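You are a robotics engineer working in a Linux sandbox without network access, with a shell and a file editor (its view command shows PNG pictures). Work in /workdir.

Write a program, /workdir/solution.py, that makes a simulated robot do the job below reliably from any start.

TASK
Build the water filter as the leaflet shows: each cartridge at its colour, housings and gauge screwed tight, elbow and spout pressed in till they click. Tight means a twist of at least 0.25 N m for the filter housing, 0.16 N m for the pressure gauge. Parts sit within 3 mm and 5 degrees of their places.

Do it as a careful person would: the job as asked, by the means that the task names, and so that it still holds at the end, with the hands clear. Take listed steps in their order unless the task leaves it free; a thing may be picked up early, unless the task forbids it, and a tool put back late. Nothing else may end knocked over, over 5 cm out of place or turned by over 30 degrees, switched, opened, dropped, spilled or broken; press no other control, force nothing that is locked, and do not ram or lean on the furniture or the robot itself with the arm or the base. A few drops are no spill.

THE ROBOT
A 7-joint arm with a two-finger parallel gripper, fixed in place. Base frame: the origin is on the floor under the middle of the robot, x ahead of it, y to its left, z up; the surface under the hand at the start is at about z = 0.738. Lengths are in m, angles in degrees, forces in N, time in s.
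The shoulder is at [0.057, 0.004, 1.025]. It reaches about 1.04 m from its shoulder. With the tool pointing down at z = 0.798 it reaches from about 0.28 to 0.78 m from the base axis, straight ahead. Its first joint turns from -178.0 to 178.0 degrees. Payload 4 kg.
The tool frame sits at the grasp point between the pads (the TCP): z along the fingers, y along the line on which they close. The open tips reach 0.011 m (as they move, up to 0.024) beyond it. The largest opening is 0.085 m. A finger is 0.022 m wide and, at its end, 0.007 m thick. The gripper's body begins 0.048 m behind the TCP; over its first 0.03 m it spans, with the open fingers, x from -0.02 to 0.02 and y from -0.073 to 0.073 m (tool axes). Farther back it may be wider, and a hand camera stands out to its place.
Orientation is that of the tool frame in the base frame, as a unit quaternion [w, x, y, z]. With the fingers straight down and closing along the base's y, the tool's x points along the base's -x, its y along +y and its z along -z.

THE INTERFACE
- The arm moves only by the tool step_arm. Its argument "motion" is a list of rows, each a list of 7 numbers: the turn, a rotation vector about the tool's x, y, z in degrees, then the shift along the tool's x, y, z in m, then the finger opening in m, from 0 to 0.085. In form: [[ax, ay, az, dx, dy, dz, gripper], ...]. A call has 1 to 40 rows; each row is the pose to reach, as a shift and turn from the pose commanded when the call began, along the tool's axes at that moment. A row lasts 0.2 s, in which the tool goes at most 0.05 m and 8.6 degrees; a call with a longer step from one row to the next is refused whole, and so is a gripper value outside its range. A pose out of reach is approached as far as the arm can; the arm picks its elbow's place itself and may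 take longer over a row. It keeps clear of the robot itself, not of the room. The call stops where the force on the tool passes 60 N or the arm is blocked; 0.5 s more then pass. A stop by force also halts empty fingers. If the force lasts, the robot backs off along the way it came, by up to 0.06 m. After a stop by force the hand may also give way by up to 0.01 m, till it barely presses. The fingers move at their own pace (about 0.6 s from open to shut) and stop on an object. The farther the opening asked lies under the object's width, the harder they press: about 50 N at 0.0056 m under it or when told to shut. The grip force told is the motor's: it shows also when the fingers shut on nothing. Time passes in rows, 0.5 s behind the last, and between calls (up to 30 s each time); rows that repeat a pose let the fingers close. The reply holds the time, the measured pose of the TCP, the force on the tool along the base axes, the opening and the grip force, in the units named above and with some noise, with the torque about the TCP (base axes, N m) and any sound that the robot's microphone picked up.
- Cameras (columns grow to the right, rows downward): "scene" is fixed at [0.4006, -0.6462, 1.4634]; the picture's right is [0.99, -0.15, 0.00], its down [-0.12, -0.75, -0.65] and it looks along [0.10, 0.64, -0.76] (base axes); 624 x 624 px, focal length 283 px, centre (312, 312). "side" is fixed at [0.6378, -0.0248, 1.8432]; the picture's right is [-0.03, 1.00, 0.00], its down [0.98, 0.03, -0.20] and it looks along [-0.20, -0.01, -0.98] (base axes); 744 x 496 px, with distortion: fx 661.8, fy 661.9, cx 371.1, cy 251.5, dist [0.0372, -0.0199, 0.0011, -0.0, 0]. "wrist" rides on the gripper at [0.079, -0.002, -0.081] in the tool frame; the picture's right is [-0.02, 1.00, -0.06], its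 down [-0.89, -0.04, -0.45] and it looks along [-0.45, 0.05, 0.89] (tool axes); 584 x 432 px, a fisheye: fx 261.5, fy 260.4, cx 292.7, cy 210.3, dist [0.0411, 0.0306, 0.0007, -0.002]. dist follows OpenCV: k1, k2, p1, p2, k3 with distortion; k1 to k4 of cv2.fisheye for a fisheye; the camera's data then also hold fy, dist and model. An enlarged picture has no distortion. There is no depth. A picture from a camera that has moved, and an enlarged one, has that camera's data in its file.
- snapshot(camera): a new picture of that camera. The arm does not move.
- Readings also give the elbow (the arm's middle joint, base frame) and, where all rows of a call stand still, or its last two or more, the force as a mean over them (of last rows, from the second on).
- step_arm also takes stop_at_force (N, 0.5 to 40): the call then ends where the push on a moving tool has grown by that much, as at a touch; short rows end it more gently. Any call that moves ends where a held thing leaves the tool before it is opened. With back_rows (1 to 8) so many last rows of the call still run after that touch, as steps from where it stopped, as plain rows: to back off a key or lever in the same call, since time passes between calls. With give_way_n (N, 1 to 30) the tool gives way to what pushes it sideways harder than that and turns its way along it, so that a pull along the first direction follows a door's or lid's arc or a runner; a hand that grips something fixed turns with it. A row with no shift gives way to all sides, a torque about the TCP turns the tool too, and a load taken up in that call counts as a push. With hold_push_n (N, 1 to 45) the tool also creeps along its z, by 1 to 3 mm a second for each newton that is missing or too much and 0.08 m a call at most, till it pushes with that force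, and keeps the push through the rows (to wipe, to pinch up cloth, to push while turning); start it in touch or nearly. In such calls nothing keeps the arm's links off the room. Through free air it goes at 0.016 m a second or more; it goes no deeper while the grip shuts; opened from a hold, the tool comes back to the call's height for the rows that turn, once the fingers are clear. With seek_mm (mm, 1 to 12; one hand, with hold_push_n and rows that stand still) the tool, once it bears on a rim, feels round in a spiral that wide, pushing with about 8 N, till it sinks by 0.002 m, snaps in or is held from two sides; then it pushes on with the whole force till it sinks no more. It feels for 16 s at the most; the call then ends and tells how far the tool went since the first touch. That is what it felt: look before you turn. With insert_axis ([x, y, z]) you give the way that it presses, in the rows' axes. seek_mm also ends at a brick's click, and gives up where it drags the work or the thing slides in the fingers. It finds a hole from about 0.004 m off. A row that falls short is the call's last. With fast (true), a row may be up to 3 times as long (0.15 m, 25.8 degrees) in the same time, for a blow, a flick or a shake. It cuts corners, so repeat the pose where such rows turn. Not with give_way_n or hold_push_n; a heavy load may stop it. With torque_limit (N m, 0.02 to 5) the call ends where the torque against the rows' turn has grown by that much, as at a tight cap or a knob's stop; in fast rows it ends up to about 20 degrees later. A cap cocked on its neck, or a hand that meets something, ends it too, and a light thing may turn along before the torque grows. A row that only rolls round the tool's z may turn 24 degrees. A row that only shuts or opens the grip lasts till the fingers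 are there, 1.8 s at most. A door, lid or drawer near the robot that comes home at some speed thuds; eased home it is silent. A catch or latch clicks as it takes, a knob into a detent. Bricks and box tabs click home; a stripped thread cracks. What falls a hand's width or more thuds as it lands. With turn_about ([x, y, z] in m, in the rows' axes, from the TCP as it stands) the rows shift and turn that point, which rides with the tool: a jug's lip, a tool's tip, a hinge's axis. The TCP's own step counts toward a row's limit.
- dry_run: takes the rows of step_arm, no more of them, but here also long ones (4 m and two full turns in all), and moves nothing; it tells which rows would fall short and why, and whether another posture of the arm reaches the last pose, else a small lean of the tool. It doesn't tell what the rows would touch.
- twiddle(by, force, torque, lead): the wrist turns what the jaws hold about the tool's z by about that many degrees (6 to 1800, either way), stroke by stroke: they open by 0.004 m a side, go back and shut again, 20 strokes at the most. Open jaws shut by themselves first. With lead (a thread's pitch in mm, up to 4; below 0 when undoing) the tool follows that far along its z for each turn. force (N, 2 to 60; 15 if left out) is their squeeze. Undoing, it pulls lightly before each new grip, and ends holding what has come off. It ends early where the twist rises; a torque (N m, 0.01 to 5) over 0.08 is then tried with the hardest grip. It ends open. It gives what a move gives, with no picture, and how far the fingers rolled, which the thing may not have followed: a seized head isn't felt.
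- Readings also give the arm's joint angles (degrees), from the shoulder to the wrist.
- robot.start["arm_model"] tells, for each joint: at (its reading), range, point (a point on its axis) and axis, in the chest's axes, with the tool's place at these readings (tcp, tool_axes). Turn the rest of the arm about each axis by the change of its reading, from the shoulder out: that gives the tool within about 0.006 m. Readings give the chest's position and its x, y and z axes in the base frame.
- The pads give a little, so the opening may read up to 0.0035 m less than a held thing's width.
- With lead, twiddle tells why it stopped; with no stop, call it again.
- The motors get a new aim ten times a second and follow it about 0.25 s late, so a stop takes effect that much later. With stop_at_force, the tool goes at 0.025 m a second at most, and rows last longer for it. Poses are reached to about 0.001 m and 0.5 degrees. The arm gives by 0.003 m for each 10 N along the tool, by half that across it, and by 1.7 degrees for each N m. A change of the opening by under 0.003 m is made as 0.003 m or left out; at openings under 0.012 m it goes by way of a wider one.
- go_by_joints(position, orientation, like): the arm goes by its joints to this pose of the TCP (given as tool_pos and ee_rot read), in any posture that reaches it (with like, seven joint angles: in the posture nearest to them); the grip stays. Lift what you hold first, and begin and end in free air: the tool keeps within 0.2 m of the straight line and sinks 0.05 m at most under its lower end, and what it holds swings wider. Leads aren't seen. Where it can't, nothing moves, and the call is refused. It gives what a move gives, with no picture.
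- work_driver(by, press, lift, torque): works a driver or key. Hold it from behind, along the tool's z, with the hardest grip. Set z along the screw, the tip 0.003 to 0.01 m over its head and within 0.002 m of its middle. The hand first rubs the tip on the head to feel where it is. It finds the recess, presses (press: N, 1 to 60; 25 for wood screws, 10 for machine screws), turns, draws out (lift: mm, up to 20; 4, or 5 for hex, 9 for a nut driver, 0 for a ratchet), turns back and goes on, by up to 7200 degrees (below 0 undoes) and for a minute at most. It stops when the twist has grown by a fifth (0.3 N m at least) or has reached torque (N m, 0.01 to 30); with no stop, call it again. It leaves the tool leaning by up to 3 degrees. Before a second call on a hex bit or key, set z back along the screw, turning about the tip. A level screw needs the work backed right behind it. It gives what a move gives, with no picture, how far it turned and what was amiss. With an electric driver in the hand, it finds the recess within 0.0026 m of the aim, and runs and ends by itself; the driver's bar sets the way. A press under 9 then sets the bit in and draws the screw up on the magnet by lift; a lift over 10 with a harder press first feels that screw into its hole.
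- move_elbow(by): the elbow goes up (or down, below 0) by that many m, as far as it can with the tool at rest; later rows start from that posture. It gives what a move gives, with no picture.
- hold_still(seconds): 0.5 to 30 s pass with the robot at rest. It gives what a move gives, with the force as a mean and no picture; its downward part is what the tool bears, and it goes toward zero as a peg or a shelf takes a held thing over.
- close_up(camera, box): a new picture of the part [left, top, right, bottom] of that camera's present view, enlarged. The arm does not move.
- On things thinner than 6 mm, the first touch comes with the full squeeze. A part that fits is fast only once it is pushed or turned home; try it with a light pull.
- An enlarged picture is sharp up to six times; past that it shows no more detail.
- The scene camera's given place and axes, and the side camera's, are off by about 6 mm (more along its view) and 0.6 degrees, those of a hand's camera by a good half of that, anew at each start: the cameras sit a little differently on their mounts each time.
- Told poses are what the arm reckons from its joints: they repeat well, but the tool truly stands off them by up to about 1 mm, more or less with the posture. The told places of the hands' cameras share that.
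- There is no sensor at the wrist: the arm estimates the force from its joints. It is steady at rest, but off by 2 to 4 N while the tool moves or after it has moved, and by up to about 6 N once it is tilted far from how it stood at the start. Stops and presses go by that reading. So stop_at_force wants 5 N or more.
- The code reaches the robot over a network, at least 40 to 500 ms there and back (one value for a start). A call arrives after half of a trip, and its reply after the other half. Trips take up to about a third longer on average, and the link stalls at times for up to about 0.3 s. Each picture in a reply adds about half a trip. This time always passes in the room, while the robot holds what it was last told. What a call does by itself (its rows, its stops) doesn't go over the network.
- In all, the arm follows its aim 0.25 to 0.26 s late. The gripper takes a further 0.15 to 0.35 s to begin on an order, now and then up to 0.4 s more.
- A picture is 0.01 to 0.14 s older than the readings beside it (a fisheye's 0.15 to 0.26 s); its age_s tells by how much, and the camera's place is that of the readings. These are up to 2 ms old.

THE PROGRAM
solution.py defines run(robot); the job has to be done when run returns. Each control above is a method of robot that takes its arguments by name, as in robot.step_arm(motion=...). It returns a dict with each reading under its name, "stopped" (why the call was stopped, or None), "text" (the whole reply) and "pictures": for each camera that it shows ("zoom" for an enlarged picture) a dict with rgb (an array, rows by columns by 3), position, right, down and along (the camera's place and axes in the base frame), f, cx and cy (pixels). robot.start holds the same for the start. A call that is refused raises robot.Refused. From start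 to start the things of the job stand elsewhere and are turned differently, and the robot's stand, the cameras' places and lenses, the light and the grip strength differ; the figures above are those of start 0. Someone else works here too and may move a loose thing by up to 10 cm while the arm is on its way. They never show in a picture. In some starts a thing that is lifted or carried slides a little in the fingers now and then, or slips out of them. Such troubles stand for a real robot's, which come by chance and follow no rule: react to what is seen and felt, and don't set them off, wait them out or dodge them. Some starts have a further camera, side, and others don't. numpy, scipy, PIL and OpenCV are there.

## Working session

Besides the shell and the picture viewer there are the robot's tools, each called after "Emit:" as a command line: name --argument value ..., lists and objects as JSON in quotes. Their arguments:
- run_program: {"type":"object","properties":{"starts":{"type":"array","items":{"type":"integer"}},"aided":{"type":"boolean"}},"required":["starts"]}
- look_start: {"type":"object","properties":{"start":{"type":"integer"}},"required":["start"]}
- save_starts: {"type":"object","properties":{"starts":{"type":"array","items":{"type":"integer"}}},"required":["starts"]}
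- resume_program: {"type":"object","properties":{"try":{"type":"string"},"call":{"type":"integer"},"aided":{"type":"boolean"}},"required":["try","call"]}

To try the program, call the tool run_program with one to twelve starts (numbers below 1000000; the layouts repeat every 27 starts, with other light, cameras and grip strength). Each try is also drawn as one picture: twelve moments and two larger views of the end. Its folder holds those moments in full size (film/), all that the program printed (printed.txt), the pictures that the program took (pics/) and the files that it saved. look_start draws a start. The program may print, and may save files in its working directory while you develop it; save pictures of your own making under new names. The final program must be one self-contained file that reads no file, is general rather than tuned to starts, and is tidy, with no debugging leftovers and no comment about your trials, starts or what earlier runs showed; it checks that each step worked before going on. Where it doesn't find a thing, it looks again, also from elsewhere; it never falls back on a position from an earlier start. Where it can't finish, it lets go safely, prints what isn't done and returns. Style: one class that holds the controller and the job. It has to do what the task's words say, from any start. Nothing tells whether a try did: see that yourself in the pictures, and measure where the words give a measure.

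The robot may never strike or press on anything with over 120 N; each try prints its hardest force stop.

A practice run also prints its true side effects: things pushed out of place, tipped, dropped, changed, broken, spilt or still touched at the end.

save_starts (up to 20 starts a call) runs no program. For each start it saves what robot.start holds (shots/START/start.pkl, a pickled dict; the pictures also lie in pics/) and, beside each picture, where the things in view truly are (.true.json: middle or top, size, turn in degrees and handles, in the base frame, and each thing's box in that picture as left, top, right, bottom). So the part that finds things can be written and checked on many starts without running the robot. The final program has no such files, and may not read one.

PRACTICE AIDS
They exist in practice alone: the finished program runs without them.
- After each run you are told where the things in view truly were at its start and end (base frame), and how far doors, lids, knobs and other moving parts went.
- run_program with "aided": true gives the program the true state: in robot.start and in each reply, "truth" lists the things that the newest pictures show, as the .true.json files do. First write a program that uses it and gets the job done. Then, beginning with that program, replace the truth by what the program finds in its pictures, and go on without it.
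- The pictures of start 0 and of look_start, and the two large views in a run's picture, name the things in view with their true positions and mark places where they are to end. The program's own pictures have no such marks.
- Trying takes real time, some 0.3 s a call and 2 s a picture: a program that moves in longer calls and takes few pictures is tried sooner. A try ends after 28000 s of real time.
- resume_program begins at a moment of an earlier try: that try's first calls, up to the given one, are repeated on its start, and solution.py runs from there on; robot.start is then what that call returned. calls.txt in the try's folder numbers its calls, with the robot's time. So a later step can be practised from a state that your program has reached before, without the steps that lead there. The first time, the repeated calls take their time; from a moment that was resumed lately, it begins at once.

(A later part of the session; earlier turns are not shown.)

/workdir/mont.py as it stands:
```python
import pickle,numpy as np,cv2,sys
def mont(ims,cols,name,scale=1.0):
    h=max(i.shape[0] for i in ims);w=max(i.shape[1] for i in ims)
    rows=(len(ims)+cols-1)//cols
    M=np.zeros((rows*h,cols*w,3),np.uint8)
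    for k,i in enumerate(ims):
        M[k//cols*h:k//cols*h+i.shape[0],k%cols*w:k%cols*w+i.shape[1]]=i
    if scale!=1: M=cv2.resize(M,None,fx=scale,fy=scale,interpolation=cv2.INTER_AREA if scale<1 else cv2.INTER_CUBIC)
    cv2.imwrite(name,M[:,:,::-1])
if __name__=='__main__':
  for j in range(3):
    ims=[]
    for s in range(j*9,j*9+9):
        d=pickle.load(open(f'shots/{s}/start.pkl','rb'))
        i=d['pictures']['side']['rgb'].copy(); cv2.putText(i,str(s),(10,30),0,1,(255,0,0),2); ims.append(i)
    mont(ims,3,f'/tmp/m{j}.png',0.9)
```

```bash
cd /workdir && cat src/b_vision.py; cat dev/tail.py; cat dev/wd.py; cat dv.py; cat ed.py; cat ov.py; cat ev lg
```

```text
# ---------------------------------------------------------------------------------------------- seeing

def project(view, points):
    local = (np.asarray(points) - view.pose[:3, 3]) @ view.pose[:3, :3]
    if view.fisheye is None:
        plane = local[..., :2] / np.maximum(local[..., 2:], 0.005)
    else:
        off_axis = np.arctan2(norm(local[..., :2]), local[..., 2]).clip(0, 1.6)[..., None]
        plane = unit(local[..., :2]) * off_axis * np.polyval([*view.fisheye[::-1], 1], off_axis ** 2)
    return plane * view.focal + view.centre


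def make_view(picture, tool, gap, mount):
    """A picture of the wrist camera with its corrected pose and a mask of what the gripper leaves free."""
    told = shift(picture["position"])
    told[:3, :3] = np.transpose([picture["right"], picture["down"], picture["along"]])
    rgb = cv2.GaussianBlur(picture["rgb"].astype(np.float32) / 255, (0, 0), 0.8)
    total = rgb.sum(2) + 0.12
    blue = 2 * (rgb[..., 2] - rgb[..., 0]) / total
    view = Record(pose=told @ mount, focal=np.array([picture["f"], picture.get("fy", picture["f"])]),
                  centre=np.array([picture["cx"], picture["cy"]]) - 0.5,
                  fisheye=picture["dist"] if picture.get("model") == "fisheye" else None,
                  channels={"rgb": rgb, "light": rgb.mean(2), "blue": blue, "navy": blue - 0.2 * np.log(total),
                            "red": 2 * (rgb[..., 0] + rgb[..., 2] - 2 * rgb[..., 1]) / total})
    rows, columns = np.indices(total.shape)
    free = np.ones(total.shape, np.float32)
    if view.fisheye is not None:
        free[np.hypot(columns - view.centre[0], rows - view.centre[1]) > 1.15 * view.focal[0]] = 0
    for corners in finger_solids(gap):
        cv2.fillConvexPoly(free, cv2.convexHull(project(view, apply(tool, corners)).astype(np.int32)), 0)
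    view.free = cv2.erode(free, np.ones((9, 9)), borderValue=0)
    return view


def sample(image, pixels, method=cv2.INTER_LINEAR):
    """The image's values at an array of pixel positions."""
    grid = pixels.astype(np.float32)
    return cv2.remap(image, grid, None, method) if grid.ndim == 3 else cv2.remap(image, grid[None], None, method)[0]


def pixel_size(view, point):
    return norm(point - view.pose[:3, 3]) / view.focal[0]


def walk_outline(corners, flat, spacing):
    """Evenly spaced points on a solid's outline in a projection `flat`, and the outward normals there."""
    first = cv2.convexHull(flat.astype(np.float32), returnPoints=False)[:, 0]
    second = np.roll(first, -1)
    sides = flat[second] - flat[first]
    marks = np.r_[0, np.cumsum(norm(sides) + 1e-9)]
    count = int(np.clip(marks[-1] / spacing, 6, 200))
    steps = (np.arange(count) + 0.5) * marks[-1] / count
    side = np.searchsorted(marks, steps) - 1
    share = ((steps - marks[side]) / np.diff(marks)[side])[:, None]
    return corners[first[side]] * (1 - share) + corners[second[side]] * share, unit(sides[side, ::-1] * (1, -1))


def outline(thing, flatten, eye, spacing):
    """Points of the thing (own frame) where its outline shows from an eye, their normals and materials."""
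    shape, eye = thing.shape, apply(inverse(thing.pose), eye)
    pieces = [(*walk_outline(corners, flatten(apply(thing.pose, corners)), spacing), index)
              for index, corners in enumerate(shape.corners)
              if shape.materials[index] and (np.ptp(corners[:, 2]) or abs(unit(eye - corners[0])[2]) > 0.3)]
    points, normals = (np.vstack([piece[k] for piece in pieces]) for k in (0, 1))
    owner = np.concatenate([np.full(len(piece[0]), piece[2]) for piece in pieces])[:, None]
    materials = np.array(shape.materials, str)
    leaves = pierce(shape, points, eye, -0.5 * MM)
    tones = np.where(np.isin(materials, BLUES), "blue", materials)
    hides = (leaves > MM) | (np.isfinite(leaves) & (tones[owner] == tones))
    shown = ~(hides & (owner != np.arange(len(materials)))).any(1) | (thing.kind == "ring")
    return points[shown], normals[shown], materials[owner[shown, 0]]


def is_hidden(points, eye, things, blue=False):
    """Which points lie behind one of the things, or are blue and lie before a blue piece of one."""
    hidden = np.zeros(len(points), bool)
    for thing in things:
        if (norm(np.cross(middle_of(thing) - points, unit(eye - points))) < thing.shape.radius).any():
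            back = inverse(thing.pose)
            leaves = pierce(thing.shape, apply(back, points), apply(back, eye), 0.5 * MM)
            hidden |= (leaves > 3 * MM).any(1) | blue & np.isfinite(leaves[:, np.isin(thing.shape.materials, BLUES)]).any(1)
    return hidden


def match_edges(view, thing, reach, others):
    """Looks for the picture's edges within `reach` (m) of the thing's outline."""
    eye, size = view.pose[:3, 3], pixel_size(view, middle_of(thing))
    points, normals, materials = outline(thing, lambda world: project(view, world), eye, max(3, 1.5 * MM / size))
    world = apply(thing.pose, points)
    pixels = project(view, world)
    shown = (sample(view.free, pixels) > 0.99) & ~is_hidden(world, eye, others, np.isin(materials, BLUES))
    if shown.sum() < 6:
        return None
    points, normals, materials, pixels = points[shown], normals[shown], materials[shown], pixels[shown]
    span = min(max(reach / size, 2), 60)
    offsets = np.arange(-np.ceil(span) - 1, np.ceil(span) + 1.1, 0.5)
    steps = np.zeros((len(points), len(offsets) - 2))
    for material in set(materials):
        channel, sign = EDGES.get(material, ANY_EDGE)
        mine = materials == material
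        lines = pixels[mine, None] + offsets[:, None] * normals[mine, None]
        profile = sample(view.channels[channel], lines, cv2.INTER_CUBIC)
        fall = profile[:, :-2] - profile[:, 2:]
        steps[mine] = (sign * fall if sign else norm(fall)) * sample(view.free, lines)[:, 1:-1]
    before, here, after, offsets = steps[:, :-2], steps[:, 1:-1], steps[:, 2:], offsets[2:-2]
    peaks = np.where((here >= before) & (here >= after), here, 0).clip(0)
    best = (np.arange(len(points)), np.argmax(np.sqrt(peaks) * np.exp(-0.5 * (offsets / span) ** 2), 1))
    bend = np.minimum(before[best] - 2 * here[best] + after[best], -1e-6)
    found = offsets[best[1]] + 0.25 * np.clip((before[best] - after[best]) / bend, -2, 2)
    return Record(view=view, points=points, normals=normals, materials=materials, size=size, span=span, offset=found,
                  target=(pixels * normals).sum(1) + found, strength=peaks[best] ** 2 / (peaks[best] ** 2 + 0.015 ** 2))


def agreement(view_matches):
    """From 0 to 1: how much of the outline lies on clear edges, with every material given its say."""
    if not view_matches:
        return 0.0
    hits = np.concatenate([m.strength * np.exp(-0.5 * (m.offset / max(0.6, 0.5 * MM / m.size)) ** 2)
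                           for m in view_matches])
    materials = np.concatenate([m.materials for m in view_matches])
    groups = [hits[materials == material] for material in set(materials)]
    weights = [np.sqrt(len(group)) for group in groups]
    return float(np.average([group.mean() for group in groups], weights=weights) * len(hits) / (len(hits) + 5))


def fit(views, thing, slack, reaches, others=(), pivot=None, calibrate=False):
    """Moves the thing until its outline lies on the edges in all views.

    `slack` is how far it may be off (mm, degrees) along and about the axes of the pose `pivot`, or else the room's
    axes through its middle. `reaches` is how far edges are looked for in each round (mm).
    With `calibrate`, its scale and the camera's seat on the hand are fitted too.
    """
    sigma = np.r_[np.multiply(slack[:3], MM), slack[3:], calibrate * np.array([0.04, 4 * MM, 4 * MM, 9 * MM, .4, .4, .4])]
    basis = np.diag(sigma)[sigma > 0]
    pivot = shift(middle_of(thing)) if pivot is None else pivot
    in_pivot = inverse(pivot) @ thing.pose

    def unpack(state):
        values = state @ basis
        return (pivot @ shift(values[:3]) @ turn(values[3:6], 1) @ in_pivot, thing.scale * (1 + values[6]),
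                shift(values[7:10]) @ turn(values[10:], 1))

    def match(state, reach):
        pose, scale, mount = unpack(state)
        moved = make_thing(thing.kind, pose, scale) if calibrate else changed(thing, pose=pose)
        pairs = [(view, match_edges(changed(view, pose=view.pose @ mount), moved, reach * MM, others)) for view in views]
        return changed(moved, mount=mount), [changed(m, view=view, points=m.points / scale) for view, m in pairs if m]

    def misfit(state, matches):
        pose, scale, mount = unpack(state)
        return np.concatenate([(project(changed(m.view, pose=m.view.pose @ mount), apply(pose, m.points * scale))
                                * m.normals).sum(1) - m.target for m in matches])

    state, eye = np.zeros(len(basis)), np.eye(len(basis))
    for reach in reaches:
        matches = match(state, reach)[1]
        if not matches:
            break
        trust = np.concatenate([m.strength / max(1.0, 0.6 * MM / m.size) ** 2 * min(1, 30 / len(m.points)) for m in matches])
        spans = np.concatenate([np.full(len(m.points), m.span) for m in matches])
        errors = misfit(state, matches)
        slopes = np.array([misfit(state + 0.001 * step, matches) - errors for step in eye]).T / 0.001
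        change = np.zeros(len(basis))
        for width in (1, 1, 0.6, 0.6, 0.4, 0.4, 0.4, 0.4):
            weights = trust / (1 + ((errors + slopes @ change) / (width * spans)) ** 2) ** 2
            change = -np.linalg.solve(slopes.T @ (slopes * weights[:, None]) + eye, slopes.T @ (weights * errors) + state)
        state = state + change
    fitted, matches = match(state, 1.5)
    return changed(fitted, score=agreement(matches), matches=matches)


def make_map(views, low, high, cell):
    """A piece of the table, seen from above; its layers of edges are made when they are asked for."""
    return Record(views=views, low=np.array(low[:2]), cell=cell, layers={},
                  size=(np.ceil(np.subtract(high, low)[:2] / cell / 4) * 4).astype(int))


def edge_layer(chart, height, channel):
    """The edges on which the views agree at one height, as complex numbers that hold their directions."""
    if (height, channel) not in chart.layers:
        xs, ys = np.meshgrid(*[low + (np.arange(0, size, 4) + 1.5) * chart.cell for low, size in zip(chart.low, chart.size)])
        points = np.dstack([xs, ys, np.full_like(xs, height)])
        edges, weights = 0, 0.02
        for view in chart.views:
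            pixels = cv2.resize(project(view, points).astype(np.float32), None, fx=4, fy=4)
            steep = cv2.resize(unit(view.pose[:3, 3] - points)[..., 2].astype(np.float32), None, fx=4, fy=4)
            weight = cv2.erode(sample(view.free, pixels), np.ones((3, 3))) * steep ** 6
            blur = 0.35 * chart.cell / pixel_size(view, points.mean((0, 1)))
            flat = sample(cv2.GaussianBlur(view.channels[channel], (0, 0), blur), pixels)
            slope = (cv2.Sobel(flat, -1, 1, 0) + 1j * cv2.Sobel(flat, -1, 0, 1)) / 8
            if channel == "rgb":
                slope = (slope ** 2).sum(2)
                edges = edges + weight * slope / (abs(slope) + 0.04 ** 2)
            else:
                edges = edges - weight * slope / np.hypot(abs(slope), 0.05)
            weights = weights + weight
        chart.layers[height, channel] = (edges / weights).astype(np.complex64)
    return chart.layers[height, channel]


def propose(chart, thing, count, others=()):
    """Slides and turns the thing's outline from above over the map; gives it at the places that match best."""
    middle = middle_of(thing) * (1, 1, 0)
    thing = changed(thing, pose=shift(-middle) @ thing.pose)
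    spacing = max(2, thing.shape.radius / chart.cell / 10)
    points, normals, materials = outline(thing, lambda world: world[:, :2] / (50 - world[:, 2:]) * 50 / chart.cell,
                                         50 * Z, spacing)
    points = apply(thing.pose, points)
    spots, normals = points[:, :2] @ (1, 1j) / chart.cell, normals @ (1, 1j)
    border = int(abs(spots).max()) + 2
    keys = [(round(z / chart.cell / 2) * chart.cell * 2, EDGES_FROM_ABOVE.get(material, ANY_EDGE)[0])
            for z, material in zip(points[:, 2], materials)]
    layers = {key: np.pad(edge_layer(chart, *key), border) for key in set(keys)}
    layers = {key: (layer.real.copy(), layer.imag.copy()) for key, layer in layers.items()}
    signs = np.array([EDGES_FROM_ABOVE.get(material, ANY_EDGE)[1] for material in materials])
    shares = np.array([np.sum(materials == material) ** -0.5 for material in materials])
    width, height = chart.size
    best, best_yaw = np.zeros((2, height, width), np.float32)
    is_round = thing.kind in ROUND and abs(thing.pose[2, 2]) > 0.99
    for yaw in np.linspace(0, 360, 1 if is_round else int(2.5 * border), endpoint=False):
        spin = np.exp(1j * np.radians(yaw))
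        wanted = np.where(signs, signs * normals * spin, (normals * spin) ** 2) * shares / shares.sum()
        total = np.zeros((height, width), np.float32)
        for key, spot, direction in zip(keys, np.round(spots * spin) + border * (1 + 1j), wanted):
            window = np.s_[int(spot.imag):int(spot.imag) + height, int(spot.real):int(spot.real) + width]
            cv2.scaleAdd(layers[key][0][window], direction.real, total, total)
            cv2.scaleAdd(layers[key][1][window], direction.imag, total, total)
        best_yaw[total > best] = yaw
        best = np.maximum(best, total)
    rows, columns = np.nonzero((best == cv2.dilate(best, np.ones((5, 5)))) & (best > 0.1))
    peaks = (changed(thing, hint=float(score), pose=shift([*(chart.low + chart.cell * np.array([column, row])), 0])
                     @ turn(Z, best_yaw[row, column]) @ thing.pose)
             for score, row, column in sorted(zip(best[rows, columns], rows, columns), reverse=True))
    return list(islice((peak for peak in peaks if is_possible(peak, others)), count))


def is_possible(thing, others):
    """Whether the thing is within the work area and not inside another one."""
    offset = (middle_of(thing) - SHOULDER)[:2]
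    if thing.kind == "leaflet" and angle(thing.pose[:2, 1], offset) > 70:
        return False
    cores = apply(thing.pose, [corners.mean(0) for corners in thing.shape.corners] + [thing.shape.middle])
    return 0.2 < norm(offset) < 1.05 and not any(
        np.mean(distance_to(other, cores) < 0) > 0.3 or distance_to(thing, middle_of(other)) < 0
        for other in others if other.kind != "ring" or thing.kind == "ring")


def visibility(view, thing, others):
    """The share of a thing that neither the gripper nor other things hide in a view."""
    points = apply(thing.pose, thing.shape.skin[::5])
    return np.mean(sample(view.free, project(view, points)) * ~is_hidden(points, view.pose[:3, 3], others))


def best_views(views, thing, others, count=4):
    """The views that show the thing most fully and from nearest by."""
    return sorted(views, key=lambda view: -visibility(view, thing, others) ** 2 / pixel_size(view, middle_of(thing)))[:count]
< truncated lines 259-324 >
...=True,linewidth=200,floatmode='fixed')
def log(*a): print(f"{DEV.job.reading['time_s']:6.1f}" if DEV.job else '',*a,file=LOG,flush=True)
class Spy:
    def __init__(s,r): s._r=r;s.start=r.start;s.Refused=r.Refused
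    def __getattr__(s,n):
        def f(**k):
            try: r=getattr(s._r,n)(**k)
            except s.Refused as e: log('   REFUSED',n,e,k.get('like') and np.array(k['like']));raise
            if r.get('truth') and n in('snapshot','close_up'): DEV.truth=r['truth']
            if n in('snapshot','close_up'): DEV.n+=1;DEV.raw=next(iter(r['pictures'].values()))
            elif n!='hold_still' or r.get('heard'):
                m=k.get('motion');o={a:b for a,b in k.items() if a not in('motion','position','orientation','like')}
                print(f"{r['time_s']:6.1f}     .{n[:4]}",(np.array(m[-1])*[1,1,1,1e3,1e3,1e3,1e3]) if m else np.array(r['joint angles']).astype(int),o or '','p',np.array(r['tool_pos'])*1e3,'F',np.array(r['force']),'Tz',r['torque'][2],'g',round(r['finger_gap']*1e3,1),'HEARD '+str(r['heard']) if r.get('heard') else '',('STOP '+r['stopped'][:60]) if r['stopped'] else '','SHORT' if 'out of reach' in r['text'] else '',file=LOG,flush=True)
            return r
        return f
_mv=make_view
def make_view(p,tool,gap,mount):
    v=_mv(p,tool,gap,mount);v.raw=p;v.n=DEV.n;v.tool=tool;v.gap=gap;v.truth=DEV.truth;return v
def terr(t):
    c=[x for x in DEV.truth if t.kind in x['name']]
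    if not c: return ''
    x=min(c,key=lambda x:norm(middle_of(t)-x['centre']));m=middle_of(t) if t.kind!='base' else apply(t.pose,Z*.0298*t.scale)
    return f"err {(m-x['centre'])*1e3} tilt {angle(t.pose[:3,2],Z):.1f}/{x['tilt']}"+(f" yaw {heading(t.pose[:,0]):.1f}/{x['yaw']}" if t.kind not in ROUND else '')
def overlay(view,t,others,text,crop=260):
    P=project(view,apply(t.pose,t.shape.skin)).clip(0,view.free.shape[::-1]);c=(P.min(0)+P.max(0))/2;h=max(np.ptp(P,axis=0).max()*.62,20);o=c-h;k=crop/(2*h)
    im=cv2.warpAffine(cv2.GaussianBlur(view.raw['rgb'],(0,0),max(.3,.35/k)),np.array([[k,0,-o[0]*k],[0,k,-o[1]*k]]),(crop,crop),flags=cv2.INTER_CUBIC)
    m=match_edges(view,t,.0015,others)
    if m:
        for p,off,s in zip(project(view,apply(t.pose,m.points)),m.offset,m.strength):
            cv2.circle(im,tuple(((p-o)*k*8).astype(int).tolist()),6,(0,255,0) if s*np.exp(-.5*(off/max(.6,.0005/m.size))**2)>.4 else (255,0,255),-1,cv2.LINE_AA,3)
    for w,col in((3,(0,0,0)),(1,(255,255,0))): cv2.putText(im,f'{len(OV)} {text}',(3,14),0,.45,col,w)
    OV.append(cv2.imencode('.jpg',im)[1]);return len(OV)-1
def slim(t): return (t.kind,t.pose.copy(),t.scale)
def rec(tag,views,before,after,others):
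    sc=fit(views,after,(1,1,1,1,1,1),(),others).score;d=inverse(before.pose)@after.pose
    i=[overlay(v,after,others,f'{tag} {sc:.2f}') for v in views][0]
    FITS.append(dict(i=i,tag=tag,views=[(v.n,v.pose,v.tool,v.gap) for v in views],before=slim(before),after=slim(after),others=[slim(o) for o in others],seats=[(s.kind,s.part) for s in DEV.job.seats],truth=DEV.truth))
    log(f'  #{i} {tag} {after.kind} sc {sc:.2f} moved',(middle_of(after)-middle_of(before))*1e3,rotation_vector(d),terr(after))
class Dev(FilterBuilder):
    def picture(s,*a,**k):
        s.lastview=super().picture(*a,**k);return s.lastview
    def refit(s,views,thing,*a,**k):
        b=changed(thing);ok=super().refit(views,thing,*a,**k);rec('refit' if ok else 'FAILED',views,b,thing,s.obstacles(but=thing)+([s.load()] if s.held else []));return ok
    def measure_load(s,*a,**k):
        b=s.held.pose;r=super().measure_load(*a,**k);rec('load',[s.lastview],changed(s.held,pose=s.tool@b),s.load(),[]);return r
    def look_round(s,*a,**k):
        s.lastviews=super().look_round(*a,**k);return s.lastviews
    def examine(s,part):
        b=changed(part);s.lastviews=None;tag='NOTFOUND'
        try: super().examine(part);tag='exam'
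        finally: s.lastviews and rec(tag,s.lastviews,b,part,s.obstacles(but=part))
    def calibrate(s,v):
        super().calibrate(v);log('calibrate',len(v),f'{s.base.score:.2f} s {s.base.scale:.3f}',s.mount[:3,3]*1e3,rotation_vector(s.mount)*10,terr(s.base))
    def take_stock(s,views,*a,**k):
        s.dump('prestock');FITS[-1].update(views=[(v.n,v.pose,v.tool,v.gap) for v in views],truth=[x for v in views for x in v.truth])
        t=time.process_time();super().take_stock(views,*a,**k);log('stock',f'{time.process_time()-t:.0f}s',' '.join(f'{t.kind[:4]}:{t.hint:.2f}/{t.score:.2f}@{(middle_of(t)*1e3).astype(int)}t{angle(t.pose[:3,2],Z):.0f}' for t in s.things));s.dump('stock')
    def plan_transfer(s,part,berths):
        t=time.process_time();g=super().plan_transfer(part,berths);log(' plan',part.kind,len(berths),f'{g.cost:.1f}',(g.family,round(angle(g.local[:3,2],-Z))) if g.cost<np.inf else '',f'{time.process_time()-t:.1f}s');return g
    def plan_twist(s,part,turns):
        s.dump('twist');t=time.process_time();g=super().plan_twist(part,turns);log(' twist',part.kind,np.array(turns),f'{g.turn:.0f} cost {g.cost:.1f}',g.family,g.joints.astype(int),f'{time.process_time()-t:.1f}s');return g
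    def dump(s,tag): FITS.append(dict(tag=tag,t=s.reading['time_s'],things=[slim(t) for t in s.obstacles()],seats=[(x.kind,x.part) for x in s.seats],camera=s.camera,table=s.table,area=s.table_area,reading={k:v for k,v in s.reading.items() if k not in('pictures','truth')}))
    def confirm(s,part,seat):
        try: super().confirm(part,seat)
        finally: log('CONFIRM',part.kind,seat.at,{k:round(float(v),1) for k,v in vars(s.offset_from(seat,part)).items()},seat.part is not None)
    def attempt(s,action,*a):
        def f():
            try: action(*a)
            except (RuntimeError,s.robot.Refused):
                log('SETBACK',traceback.format_exc().splitlines()[-1],'<',' '.join(l.split()[-1] for l in traceback.format_exc().splitlines() if l.startswith('  File')));s.dump('setback')
                DEV.setbacks=getattr(DEV,'setbacks',0)+1
                if DEV.setbacks>MAXSET: raise SystemError('enough')
                raise
        return super().attempt(f)
    def odd_guesses(s,kind,chart,others):
        t=time.process_time();g=super().odd_guesses(kind,chart,others);log(' ODD',kind,chart.size,f'{time.process_time()-t:.0f}s');return g
    def seat_for(s,part):
        if part.kind=='cartridge' and part.colour is not getattr(DEV,'col',None): DEV.col=part.colour;log(' colour',part.colour*10,[x.colour*10 for x in s.open_seats('cartridge')])
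        return super().seat_for(part)
    def mount_next(s,kind):
        if kind==STOP: raise SystemError('stop')
        log('== next',kind);s.dump('next');super().mount_next(kind)
def run(robot):
    j=DEV.job=Dev(Spy(robot))
    j.seats=[x for i,x in enumerate(j.seats) if i not in SKIP]
    try: j.build()
    except SystemError as e: print(e)
    except Exception: log(traceback.format_exc());print(traceback.format_exc()[-600:])
    finally: pickle.dump((OV,FITS),open('dev.pkl','wb'));log('end cpu',round(time.process_time()))
from dv import *
exec(compile(open('/workdir/src/d_job.py').read(),'/workdir/src/d_job.py','exec'))
def W(s):
    j=FilterBuilder.__new__(FilterBuilder);vars(j).update(pickle.load(open(f'/workdir/dev/world{s}.pkl','rb')))
    for t in [j.base]+j.things: t.shape=make_thing(t.kind,t.pose,t.scale).shape
    j.failed_grips=[];j.mirages=[];j.held=None
    return j
def why(j,p):
    print(p.kind,'at',(middle_of(p)*1e3).astype(int),'r',round(norm((middle_of(p)-SHOULDER)[:2]),2),'tilt',round(angle(p.pose[:3,2],Z)),'axis rel',round(wrap(heading(p.pose[:,2])-heading(middle_of(p)-SHOULDER))),'low',round((apply(p.pose,p.shape.cloud)[:,2].min()-j.table)*1e3,1),
      [(o.kind,int(distance_to(o,apply(p.pose,p.shape.skin)).min()*1e3)) for o in j.obstacles(but=p) if distance_to(o,apply(p.pose,p.shape.skin)).min()<.1])
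    G=[j.plan_take(p,g) for g in grips_on(p,j.table)];seat=j.seat_for(p);SB=j.side_berths(p)
    for lean in sorted({g.family[0] for g in G}):
        H=[g for g in G if g.family[0]==lean];ok=[g for g in H if g.cost<np.inf]
        print('  ',lean,len(H),'reach',sum(g.joints is not None for g in H),'ok',len(ok),[(g.family[1],round(g.cost,1),round(j.plan_put(p,g.local,g.width,[j.seat_berth(seat)]).cost,1),round(j.plan_put(p,g.local,g.width,SB).cost,1)) for g in sorted(ok,key=lambda g:g.cost)[:2]],end='')
        R=[g for g in H if g.joints is not None]
        if R and not ok:
            O=j.obstacles(but=p)+[p];C=[clearances(j.hand(g.width+.007),[g.tool@shift(-b*Z) for b in (0,.012,.025,.045)],O,j.table).min(1) for g in R];c=max(C,key=min)
            print([(n,round(x*1e3,1)) for n,x in zip(['table']+[o.kind for o in O],c) if x<.002],end='')
        print()
def plot(j,name='/tmp/a.png'):
    im=np.full((560,700,3),255,np.uint8)
    for t in sorted(j.obstacles(),key=lambda t:middle_of(t)[2]):
        for c in t.shape.corners:
            P=apply(t.pose,c);cv2.polylines(im,[cv2.convexHull(np.c_[420-P[:,1]*520,570-P[:,0]*520].astype(np.int32))],True,{'elbow':(0,0,255),'gauge':(255,0,0)}.get(t.kind,(0,0,0)))
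    return im
def rundir(s): return sorted(glob.glob((f'/workdir/runs/*_start{s}' if '_' not in str(s) else f'/workdir/runs/{s}')+'/dev.pkl'))[-1][:-8]
def fits(s): return pickle.load(open(rundir(s)+'/dev.pkl','rb'))[1]
def unslim(t,seats=()):
    x=make_thing(*t)
    if x.kind=='base':
        size=MM*x.scale;x.shape=make_shape(SHAPES['base']+[(None,apply(p,c*size)/size) for k,p in seats if p is not None for _,c in SHAPES[k]],x.scale)
    return x
def state(s,tag,k=-1):
    d=[f for f in fits(s) if f['tag']==tag][k];j=W(4);T=[unslim(t,d['seats']) for t in d['things']];j.base,j.things=T[0],T[1:]
    for x,(k,p) in zip(j.seats,d['seats']): x.part=p
    j.camera,j.table,j.table_area,j.reading=d['camera'],d['table'],d['area'],d['reading'];return j
def fitrec(s,i):
    import json
    f=[f for f in fits(s) if f.get('i')==i][0];P=sorted(glob.glob(rundir(s)+'/pics/*.png'));P=[p for p in P if '/000_' not in p];views=[]
    for n,pose,tool,gap in f['views']:
        d=json.load(open(P[n-1][:-4]+'.json'));d['rgb']=cv2.imread(P[n-1])[...,::-1].copy();v=make_view(d,tool,gap,np.eye(4));v=make_view(d,tool,gap,inverse(v.pose)@pose);v.raw=d;v.tool=tool;v.gap=gap;views.append(v)
    return Record(views=views,before=unslim(f['before'],f['seats']),after=unslim(f['after'],f['seats']),others=[unslim(o,f['seats']) for o in f['others']],truth=f['truth'])
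# offline helpers
import sys,time,pickle,glob;sys.path.insert(0,'/workdir')
for f in sorted(glob.glob('/workdir/src/[abc]_*.py')): exec(compile(open(f).read(),f,'exec'))
from data import load
from mont import mont
np.set_printoptions(precision=4,suppress=True,linewidth=170)
cv2.setNumThreads(1)
NEW=[4,5,7,9,10,15,16,18,20,22,23,24];OLD=[1,2,3,8,13,17]
def V(v,mount=np.eye(4)):
    T=shift(v['p']);T[:3,:3]=v['R'];w=make_view(v,T,v['gap'],mount);w.raw=v;w.tool=T;return w
def draw(view,things,k=1,crop=None,mask=False,others=()):
    im=view.raw['rgb'].copy()
    if mask: im[view.free<.5]=im[view.free<.5]//2+np.uint8([60,0,0])
    o=np.zeros(2)
    if crop is not None:
        c=project(view,middle_of(things[0]));h=1.25*things[0].shape.radius/pixel_size(view,middle_of(things[0]));o=c-h;k=crop/(2*h)
        im=cv2.warpAffine(im,np.array([[k,0,-o[0]*k],[0,k,-o[1]*k]]),(crop,crop),flags=cv2.INTER_CUBIC)
    elif k!=1: im=cv2.warpAffine(im,np.array([[k,0,0],[0,k,0.]]),(int(im.shape[1]*k),int(im.shape[0]*k)),flags=cv2.INTER_CUBIC)
    for t in things:
        m=match_edges(view,t,.0015,others)
        if m is None: continue
        for p,off,s in zip(project(view,apply(t.pose,m.points)),m.offset,m.strength):
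            good=s*np.exp(-.5*(off/max(.6,.0005/m.size))**2)>.4
            cv2.circle(im,tuple(((p-o)*k*8).astype(int).tolist()),8,(0,255,0) if good else (255,0,255),-1,cv2.LINE_AA,3)
    return im
def label(im,s): cv2.putText(im,str(s),(4,16),0,.5,(0,0,0),3);cv2.putText(im,str(s),(4,16),0,.5,(255,255,0),1);return im
def pmap(f,xs):
    import multiprocessing as mp
    with mp.Pool(2) as p: return p.map(f,xs,1)
def cal(s):
    pose,sc,mount=pickle.load(open(f'/workdir/dev/cal{s}.pkl','rb'));return make_thing('base',pose,sc),mount
def solid_resid(views,t,reach=.002,others=()):
    """per solid rows: dx,dy,dz_low,dz_high,grow | offset (mm)"""
    out={}
    for v in views:
        m=match_edges(v,t,reach,others)
        if m is None: continue
        W=apply(t.pose,m.points);p=project(v,W)
        J=np.array([((project(v,W+t.pose[:3,k]*1e-4)-p)*m.normals).sum(1)*10 for k in (0,1,2,2)]+[0*m.offset+.001/m.size]).T
        h=m.points@FACES.T;D=np.array([np.where(m.materials==str(mat),(h-pl).max(1),9) for pl,mat in zip(t.shape.planes,t.shape.materials)]);own=D.argmin(0)
        for k in set(own):
            z=t.shape.corners[k][:,2];f=(m.points[:,2]-z.min()+1e-7)/(np.ptp(z)+1e-7);A=np.c_[J,m.offset]*m.size*1e3;A[:,2]*=1-f;A[:,3]*=f
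            out.setdefault(k,[]).append(A[(own==k)&(m.strength>.5)])
    return {k:np.vstack(v) for k,v in out.items()}
def rls(A,lam=.3):
    w=np.ones(len(A));J=A[:,:-1]
    for _ in range(15):
        x=np.linalg.solve(J.T@(J*w[:,None])+lam*np.eye(5),J.T@(w*A[:,-1]));r=A[:,-1]-J@x;w=1/(1+(r/.6)**2)**2
    return x.round(2),round(float(np.median(abs(r))),2),len(A)
# rep(file_letter, old, new) ; fn(file_letter, name, new_text) replaces a whole def
import glob,re
def _p(l): return glob.glob(f'/workdir/src/{l}_*.py')[0] if len(l)==1 else l
def rep(l,a,b,n=1):
    s=open(_p(l)).read();assert s.count(a)>=1 and (n==0 or s.count(a)==n),(s.count(a),a);open(_p(l),'w').write(s.replace(a,b))
def fn(l,name,text):
    s=open(_p(l)).read();m=re.search(rf'^( *)def {name}\(.*\n(?:(?:\1 +.*)?\n)*',s,re.M);old=m.group(0)
    open(_p(l),'w').write(s[:m.start()]+(text.strip('\n')+old[len(old.rstrip('\n')):] if text else '')+s[m.end():])
# ov.py RUN_GLOB [first last] -> /tmp/a.png
import sys,glob,pickle,cv2
from mont import mont
ims=[]
for a in sys.argv[1:]:
    s,*r=a.split(':');d=sorted(glob.glob(f'/workdir/runs/*_start{s}' if '_' not in s else f'/workdir/runs/{s}'))[-1];O=pickle.load(open(d+'/dev.pkl','rb'))[0]
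    if r: O=O[int(r[0]):int(r[-1])+1 or None]
    ims+=[cv2.imdecode(o,1) for o in O]
mont(ims,min(7,len(ims)),'/tmp/a.png')
#!/bin/bash
# ev STARTS : only the notable events
for s in "$@"; do echo "#### $s"; ./lg $s | grep -v ' plan \|== next\| stock \|calibrate\|CONFIRM.*True\| twist \| colour \|ODD ring' | awk '/#[0-9]+ (refit|load|exam)/{split($0,a,"sc "); if (a[2]+0>=0.55) next} {print}' | sed 's/  */ /g; s/f mount_next mount_next//; s/RuntimeError: //; s/go_by_joints it found no way there; nothing moved//' | cut -c1-220; done
#!/bin/bash
# lg START [all|from to]
case $1 in *_*) d=/workdir/runs/$1;; *) d=$(dirname $(ls /workdir/runs/*_start$1/log.txt | tail -1));; esac
if [ -z "$2" ]; then grep -v '     \.' $d/log.txt | cut -c1-330; else awk -v a=$2 -v b=$3 '$1+0>=a && $1+0<=b' $d/log.txt | sed 's/  */ /g; s/stop_at_force/saf/' | cut -c1-230; fi
```

```bash
cd /workdir && sed -n 259,330p src/b_vision.py; cat src/c_plan.py; ls runs | tail -30
```

```text
def resting(kind, attitude, floor, scale):
    """The thing as it lies in an attitude on a level surface."""
    lowest = apply(attitude, make_thing(kind, attitude, scale).shape.cloud)[:, 2].min()
    return make_thing(kind, shift((floor - lowest) * Z) @ attitude, scale)


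def attitudes(kind):
    """The ways in which a thing can lie on a level surface."""
    upright, lying, inverted = np.eye(4), turn(Y, 90), turn(Y, 180)
    return {"cartridge": [upright, lying], "housing": [upright, lying @ turn(Z, 45)],
            "gauge": [upright, lying, turn(Y, 56), inverted],
            "elbow": [turn(X, 90 * side) @ turn(Z, 9 * side) for side in (1, -1)],
            "spout": [turn(Y, 92.5 * side) for side in (1, -1)]}.get(kind, [upright])


def odd_attitudes(kind):
    """Attitudes all round, for a thing that leans on another."""
    if kind in ROUND:
        return [turn(Y, tilt) for tilt in range(0, 91 if kind in ("ring", "cartridge") else 181, 15)]
    return [turn(Y, tilt) @ turn(Z, spin) for tilt in range(30, 151, 20) for spin in range(0, 360, 30)]


def settle(views, guesses, others):
    """Fits each guess in the views that show it best; gives the distinct results, the most credible first."""
    fitted = []
    for guess in guesses:
        chosen = best_views(views, guess, others)
        for spin in (0, 45, 90, 135) if guess.kind == "housing" else (0,):
            thing = fit(chosen, changed(guess, pose=guess.pose @ turn(Z, spin)), guess.slack, (7, 5, 3, 2, 1.5), others)
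            thing.score *= min(1, np.mean([visibility(view, thing, others) for view in chosen[:2]]) / 0.25)
            fitted.append(thing)
    return distinct(sorted(fitted, key=doubt))


def doubt(thing):
    return -thing.score * np.sqrt(thing.hint)


def distinct(things):
    """Leaves out the things that overlap one before them."""
    kept = []
    for thing in things:
        if is_possible(thing, kept) and all(norm(middle_of(thing) - middle_of(other)) > 0.03 for other in kept):
            kept.append(thing)
    return kept


def colour_at(views, points):
    """How warm and how light the pictures are at these points, measured against each picture as a whole."""
    def in_view(view):
        pixels = project(view, points)
        blue, light = (np.median(sample(view.channels[channel], pixels)) for channel in ("blue", "light"))
        return 2 * blue, np.log((light + 0.02) / np.median(view.channels["light"][view.free > 0]))
    return np.median([in_view(view) for view in views], axis=0)


def colour_of(views, part):
    return colour_at(views, apply(part.pose, 0.7 * part.shape.skin + 0.3 * part.shape.middle))


# ---------------------------------------------------------------------------------------------- reaching

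UPPER_ARM, FOREARM, WRIST_TO_TCP = 0.4208, 0.3144, 0.3097
JOINT_LIMITS = np.array([(-170, 170), (-10, 120), (-65, 65), (14, 140), (-166, 166), (-112, 112), (-166, 166)])
HAND_DOWN = turn(Y, 180)
ROOMY = 0.03


def pinch(leans, contact, past, width, bearings=None, across=Y):
    """A kind of grip, in the part's frame and in mm.

    The fingers close `across` the part at the point `contact`, where it has that `width`, and their tips reach `past`
    it. The hand may lean about the closing line, and stand at the `bearings` round the part's axis (None for any).
    """
    frame = turn(np.cross(Y, across), 90)
    return [Record(frame=frame @ turn(Y, lean), contact=np.array(contact), past=past, width=width, bearings=bearings,
                   cost=angle(across, Y) / 60) for lean in leans]


GRIPS = {
    "ring": pinch([0], (0, 25.5, 2), 1.8, 7),
    "cartridge": pinch(range(0, 91, 15), 85 * Z, 9, 37) + pinch((105, 120, 135), 50 * Z, 9, 37),
    "housing": pinch([0], 105 * Z, 12, 53.6) + pinch((20, 35, 45, 60, 75, 90), 92 * Z, 10, 53.6)
    + pinch((105, 120, 135), 55 * Z, 10, 53.6),
    "gauge": pinch((0, 180), 31 * Z, 5, 40) + pinch(range(15, 91, 15), 31 * Z, 7, 40)
    + pinch([120], 24 * Z, 6.5, 40) + pinch((135, 150), 21.5 * Z, 10.5, 40),
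    "elbow": pinch(range(-30, 31, 15), (4, 0, 33), 8, 17.5, range(-22, 23, 11))
    + pinch([45], 11 * Z, 0, 17.5) + pinch([60], 14.5 * Z, 2.5, 17.5) + pinch((75, 90), 16.5 * Z, 5, 17.5)
    + pinch(range(60, 136, 15), 22 * Z, 4, 17.5)
    + [grip for x in (-5, 0, 6) for grip in pinch((-9, 9, 171, 189), (x, 0, 22.3), 6, 44.6, [0], across=Z)]
    + [grip for z in (29, 34.5, 40) for grip in pinch((-90, 90), (-11.5, 0, z), 6, 40.7, [0], across=X)],
    "spout": pinch((0, 25), 124 * Z, 10, 9, (-90, 90)) + pinch([50], 95 * Z, 8, 9)
    + pinch([45], 38 * Z, 0, 18) + pinch([60], 40 * Z, 3, 18) + pinch((90, 120), 42 * Z, 5, 18),
}


def tool_pose(joints):
    a, b, c, d, e, f, g = joints
    return (shift(SHOULDER) @ turn(Z, a) @ turn(Y, b) @ turn(Z, -c) @ shift(UPPER_ARM * Z) @ turn(Y, d) @ turn(Z, -e)
            @ shift(FOREARM * Z) @ turn(Y, f) @ turn(Z, 180 - g) @ shift(WRIST_TO_TCP * Z))


def postures(tool):
    """Joint angles, with the elbow up or nearly so, that put the tool at a pose."""
    wrist = apply(tool, -WRIST_TO_TCP * Z) - SHOULDER
    span, along = norm(wrist), unit(wrist)
    if not 0.2 < span < UPPER_ARM + FOREARM:
        return []
    foot = (span ** 2 + UPPER_ARM ** 2 - FOREARM ** 2) / (2 * span)
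    rise = np.sqrt(UPPER_ARM ** 2 - foot ** 2) * unit(Z - along * along[2])
    found = []
    for swivel in (0, -25, 25):
        elbow = foot * along + apply(turn(along, swivel), rise)
        a, b, d = heading(elbow), angle(elbow, Z), angle(elbow, wrist - elbow)
        upper = turn(Z, a) @ turn(Y, b)
        c = heading(upper[:3, :3].T @ (wrist - elbow))
        hand = (upper @ turn(Z, c) @ turn(Y, d))[:3, :3].T @ tool[:3, :3]
        found += [(a, b, -c, d, -heading(side * hand[:, 2]), side * angle(hand[:, 2], Z), heading(side * hand[2]))
                  for side in (1, -1)]
    return [joints for joints in np.array(found) if np.all((JOINT_LIMITS[:, 0] < joints) & (joints < JOINT_LIMITS[:, 1]))]


def strain(joints):
    """How awkward a posture is: elbow swung aside, wrist twisted, joints near their limits."""
    margins = abs(JOINT_LIMITS - joints[:, None]).min(1)
    return abs(joints) @ (0, 0, 0.015, 0, 0.003, 0, 0.002) + np.exp(-margins / 8).sum()


def follow(joints, poses):
    """The postures that carry on from one through nearby poses, as far as there are any."""
    chain = [joints]
    for pose in poses:
        nearest = min(postures(pose), key=lambda other: norm(other - chain[-1]), default=None)
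        if nearest is None or abs(nearest - chain[-1]).max() > 45:
            break
        chain.append(nearest)
    return chain[1:]


def easiest_posture(poses):
    """The posture at the first pose from which the others are reached most easily, and its strain."""
    chains = [[joints, *follow(joints, poses[1:])] for joints in postures(poses[0])]
    return min(((chain[0], max(map(strain, chain))) for chain in chains if len(chain) == len(poses)),
               key=lambda option: option[1], default=(None, np.inf))


def raised(joints, height):
    """A posture like this one with the tool higher up; where the arm is too short for that, the shoulder lifts it."""
    if height <= 0:
        return joints
    straight_up = follow(joints, [shift(part * Z) @ tool_pose(joints) for part in (height / 2, height)])
    return straight_up[1] if len(straight_up) == 2 else raised(joints, height - 0.04) - (0, 3, 0, 0, 0, 0, 0)


def hops(start, end):
    """Cuts a move by the joints into pieces in which the tool neither dips nor swings wide."""
    track = np.array([tool_pose(joints)[:3, 3] for joints in np.linspace(start, end, 9)])
    dip = track[[0, -1], 2].min() - track[:, 2].min()
    if dip < 0.02 and norm(track - np.linspace(track[0], track[-1], 9)).max() < 0.13:
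        return [end]
    return hops(start, (start + end) / 2) + hops((start + end) / 2, end)


def pad_points(gap):
    """Points on both finger pads, in the tool frame."""
    ys = [side * (gap / 2 / MM + depth) for side in (1, -1) for depth in (0, 7.5)]
    return box((-11, -5.5, 0, 5.5, 11), ys, tip_reach(gap) / MM - np.arange(0, 38, 6)) * MM


def hand_spheres(gap, camera):
    """The hand, its camera and the wrist as rows of x, y, z and radius in the tool frame."""
    half, tip = gap / 2 / MM, tip_reach(gap) / MM
    joint = (half + 26, tip - 50)
    links = [(8, np.linspace((half + 6, tip - 34), joint, 3)), (8, np.linspace(joint, (61, -75), 5)),
             (8, np.linspace((62, -85), (35, -90), 3)), (14, np.linspace((half + 8, tip - 46), (13, -80), 4))]
    fingers = [(front * x, side * y, z, 8) for x, line in links for y, z in line for front in (1, -1) for side in (1, -1)]
    body = [(0, 15, -78, 24), (0, -15, -78, 24), (0, 0, -112, 44), (0, 0, -140, 46), (0, 0, -310, 60),
            *[(0, 0, z, 52) for z in range(-175, -300, -30)], *[(68, y, -147, 24) for y in (-30, 0, 30)],
            (55, 0, -110, 22), (*camera / MM, 30)]
    return np.vstack([np.pad(pad_points(gap), ((0, 0), (0, 1))), np.array(fingers + body) * MM])


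def clearances(spheres, poses, obstacles, table):
    """The least distance of the spheres, at each pose (columns), from the table and each obstacle (rows)."""
    points = np.array([apply(pose, spheres[:, :3]) for pose in poses])
    radii = np.broadcast_to(spheres[:, 3], points.shape[:2])
    rows = [(points[..., 2] - radii - table).min(1)]
    for thing in obstacles:
        room = (abs(apply(inverse(thing.pose), points) - thing.shape.middle) - thing.shape.half).max(-1) - radii
        near = room < ROOMY
        if near.any():
            room[near] = distance_to(thing, points[near]) - radii[near]
        rows.append(room.min(1))
    return np.minimum(rows, ROOMY)


def crowding(spheres, poses, obstacles, table):
    """A cost that grows as the spheres come near things and is infinite where they touch."""
    room = clearances(spheres, poses, obstacles, table).min(1)
    return np.inf if room.min() < 0.3 * MM else 2 * np.exp(-room[1:] / 0.005).sum()


def grips_on(part, table):
    """All ways to take the part, each with the tool's pose in the part's frame."""
    upward = heading(part.pose[2, :3])
    for (index, style), roll in product(enumerate(GRIPS[part.kind]), (0, 180)):
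        width = style.width * MM * part.scale
        for bearing in style.bearings or upward + np.arange(0, 360, 15):
            local = (turn(Z, bearing) @ shift(style.contact * MM * part.scale) @ style.frame @ HAND_DOWN @ turn(Z, roll)
                     @ shift((style.past * MM - tip_reach(width)) * Z))
            tool = part.pose @ local
            if tool[2, 2] < -0.2 and abs(tool[2, 1]) < 0.2 + 0.4 * (part.kind == "ring"):
                too_deep = max(0, table + 0.8 * MM - apply(tool, pad_points(width))[:, 2].min()) / -tool[2, 2]
                if too_deep < 4 * MM:
                    yield Record(local=local @ shift(-too_deep * Z), width=width, family=(index, roll),
                                 cost=style.cost + too_deep / 0.005)


def hides_own_foot(part, eye):
    """Whether, from an eye in the part's frame, its foot lies behind the rest of it."""
    if part.kind == "spout":
        return angle(eye[:2], -Y[:2]) < 25
    return part.kind in ("cartridge", "housing") and norm(eye[:2]) < 0.055


def slant(tool):
    """A cost for the tool's lean from straight down."""
    return (angle(tool[:3, 2], -Z) / 60) ** 2
019_start24
019_start4
019_start5
020_start5
021_start13
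021_start24
021_start9
022_start13
022_start3
022_start4
023_start11
023_start12
023_start14
023_start19
023_start21
023_start25
023_start4
023_start6
024_start27
024_start28
024_start29
024_start34
024_start35
024_start37
024_start42
024_start43
024_start44
024_start45
024_start47
024_start49
```

```bash
cd /workdir && ./py ov.py 34:62:68 43:60:66 44:80:86 && for s in 28 29 35 37 45; do ls runs/024*_start$s | tr '\n' ' '; tail -2 runs/024*_start$s/log.txt | cut -c1-200; cat runs/024*_start$s/printed.txt | tail -3; done
```

```text
log.txt pics printed.txt solution.py  444.7   #42 exam cartridge sc 0.73 moved [ 0.6 -0.6  0.2] [0.1 0.0 4.6] err [ 0.2 -1.1 -1.0] tilt 0.1/0
 444.7  colour [-0.7 -2.3] [array([-0.3,  2.4], dtype=float32)]
log.txt pics printed.txt solution.py  419.3     .go_b [ 9  2  5 96  0 69  0]  p [ 450.1   28.1 1097.6] F [ 0.6  0.9 -0.9] Tz 0.17 g 85.3   
 445.6     .go_b [-23   1   3  96   0  69   0]  p [ 411.7 -169.9 1097.2] F [ 1.4 -0.6 -0.9] Tz -0.01 g 85.3   
Setback: the cartridge slipped out of the fingers
log.txt pics printed.txt solution.py  379.4     .go_b [ 61  44   0  70  19  54 -13]  p [431.5 532.3 901.4] F [-1.5 -0.4 -0.9] Tz -0.03 g 46.8   
 384.5     .go_b [ 74  58   0  45  35  83 -26]  p [407.3 570.0 926.0] F [-1.5 -2.2 -0.9] Tz 0.01 g 46.8   
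log.txt pics printed.txt solution.py  414.1     .go_b [16  1  0 97  0 68  0]  p [ 434.4  104.5 1089.6] F [ 0.5  1.9 -0.6] Tz -0.1 g 85.1   
 418.8     .go_b [ 0  1 15 98  0 68  1]  p [ 436.8  -97.1 1089.5] F [ 1.1  1.8 -0.7] Tz 0.01 g 85.1   
Setback: the cartridge slipped out of the fingers
log.txt pics printed.txt solution.py  421.9     .step [0.0 0.0 0.0 0.0 0.0 0.0 0.0]  p [421.0 568.8 843.6] F [0.5 1.6 1.4] Tz -0.09 g 34.8   
 425.8     .step [ -0.1   0.1   0.1  -0.1   0.1 -35.5   0.0]  p [421.0 569.1 878.7] F [ 0.7  1.9 -0.6] Tz -0.14 g 34.8   
```

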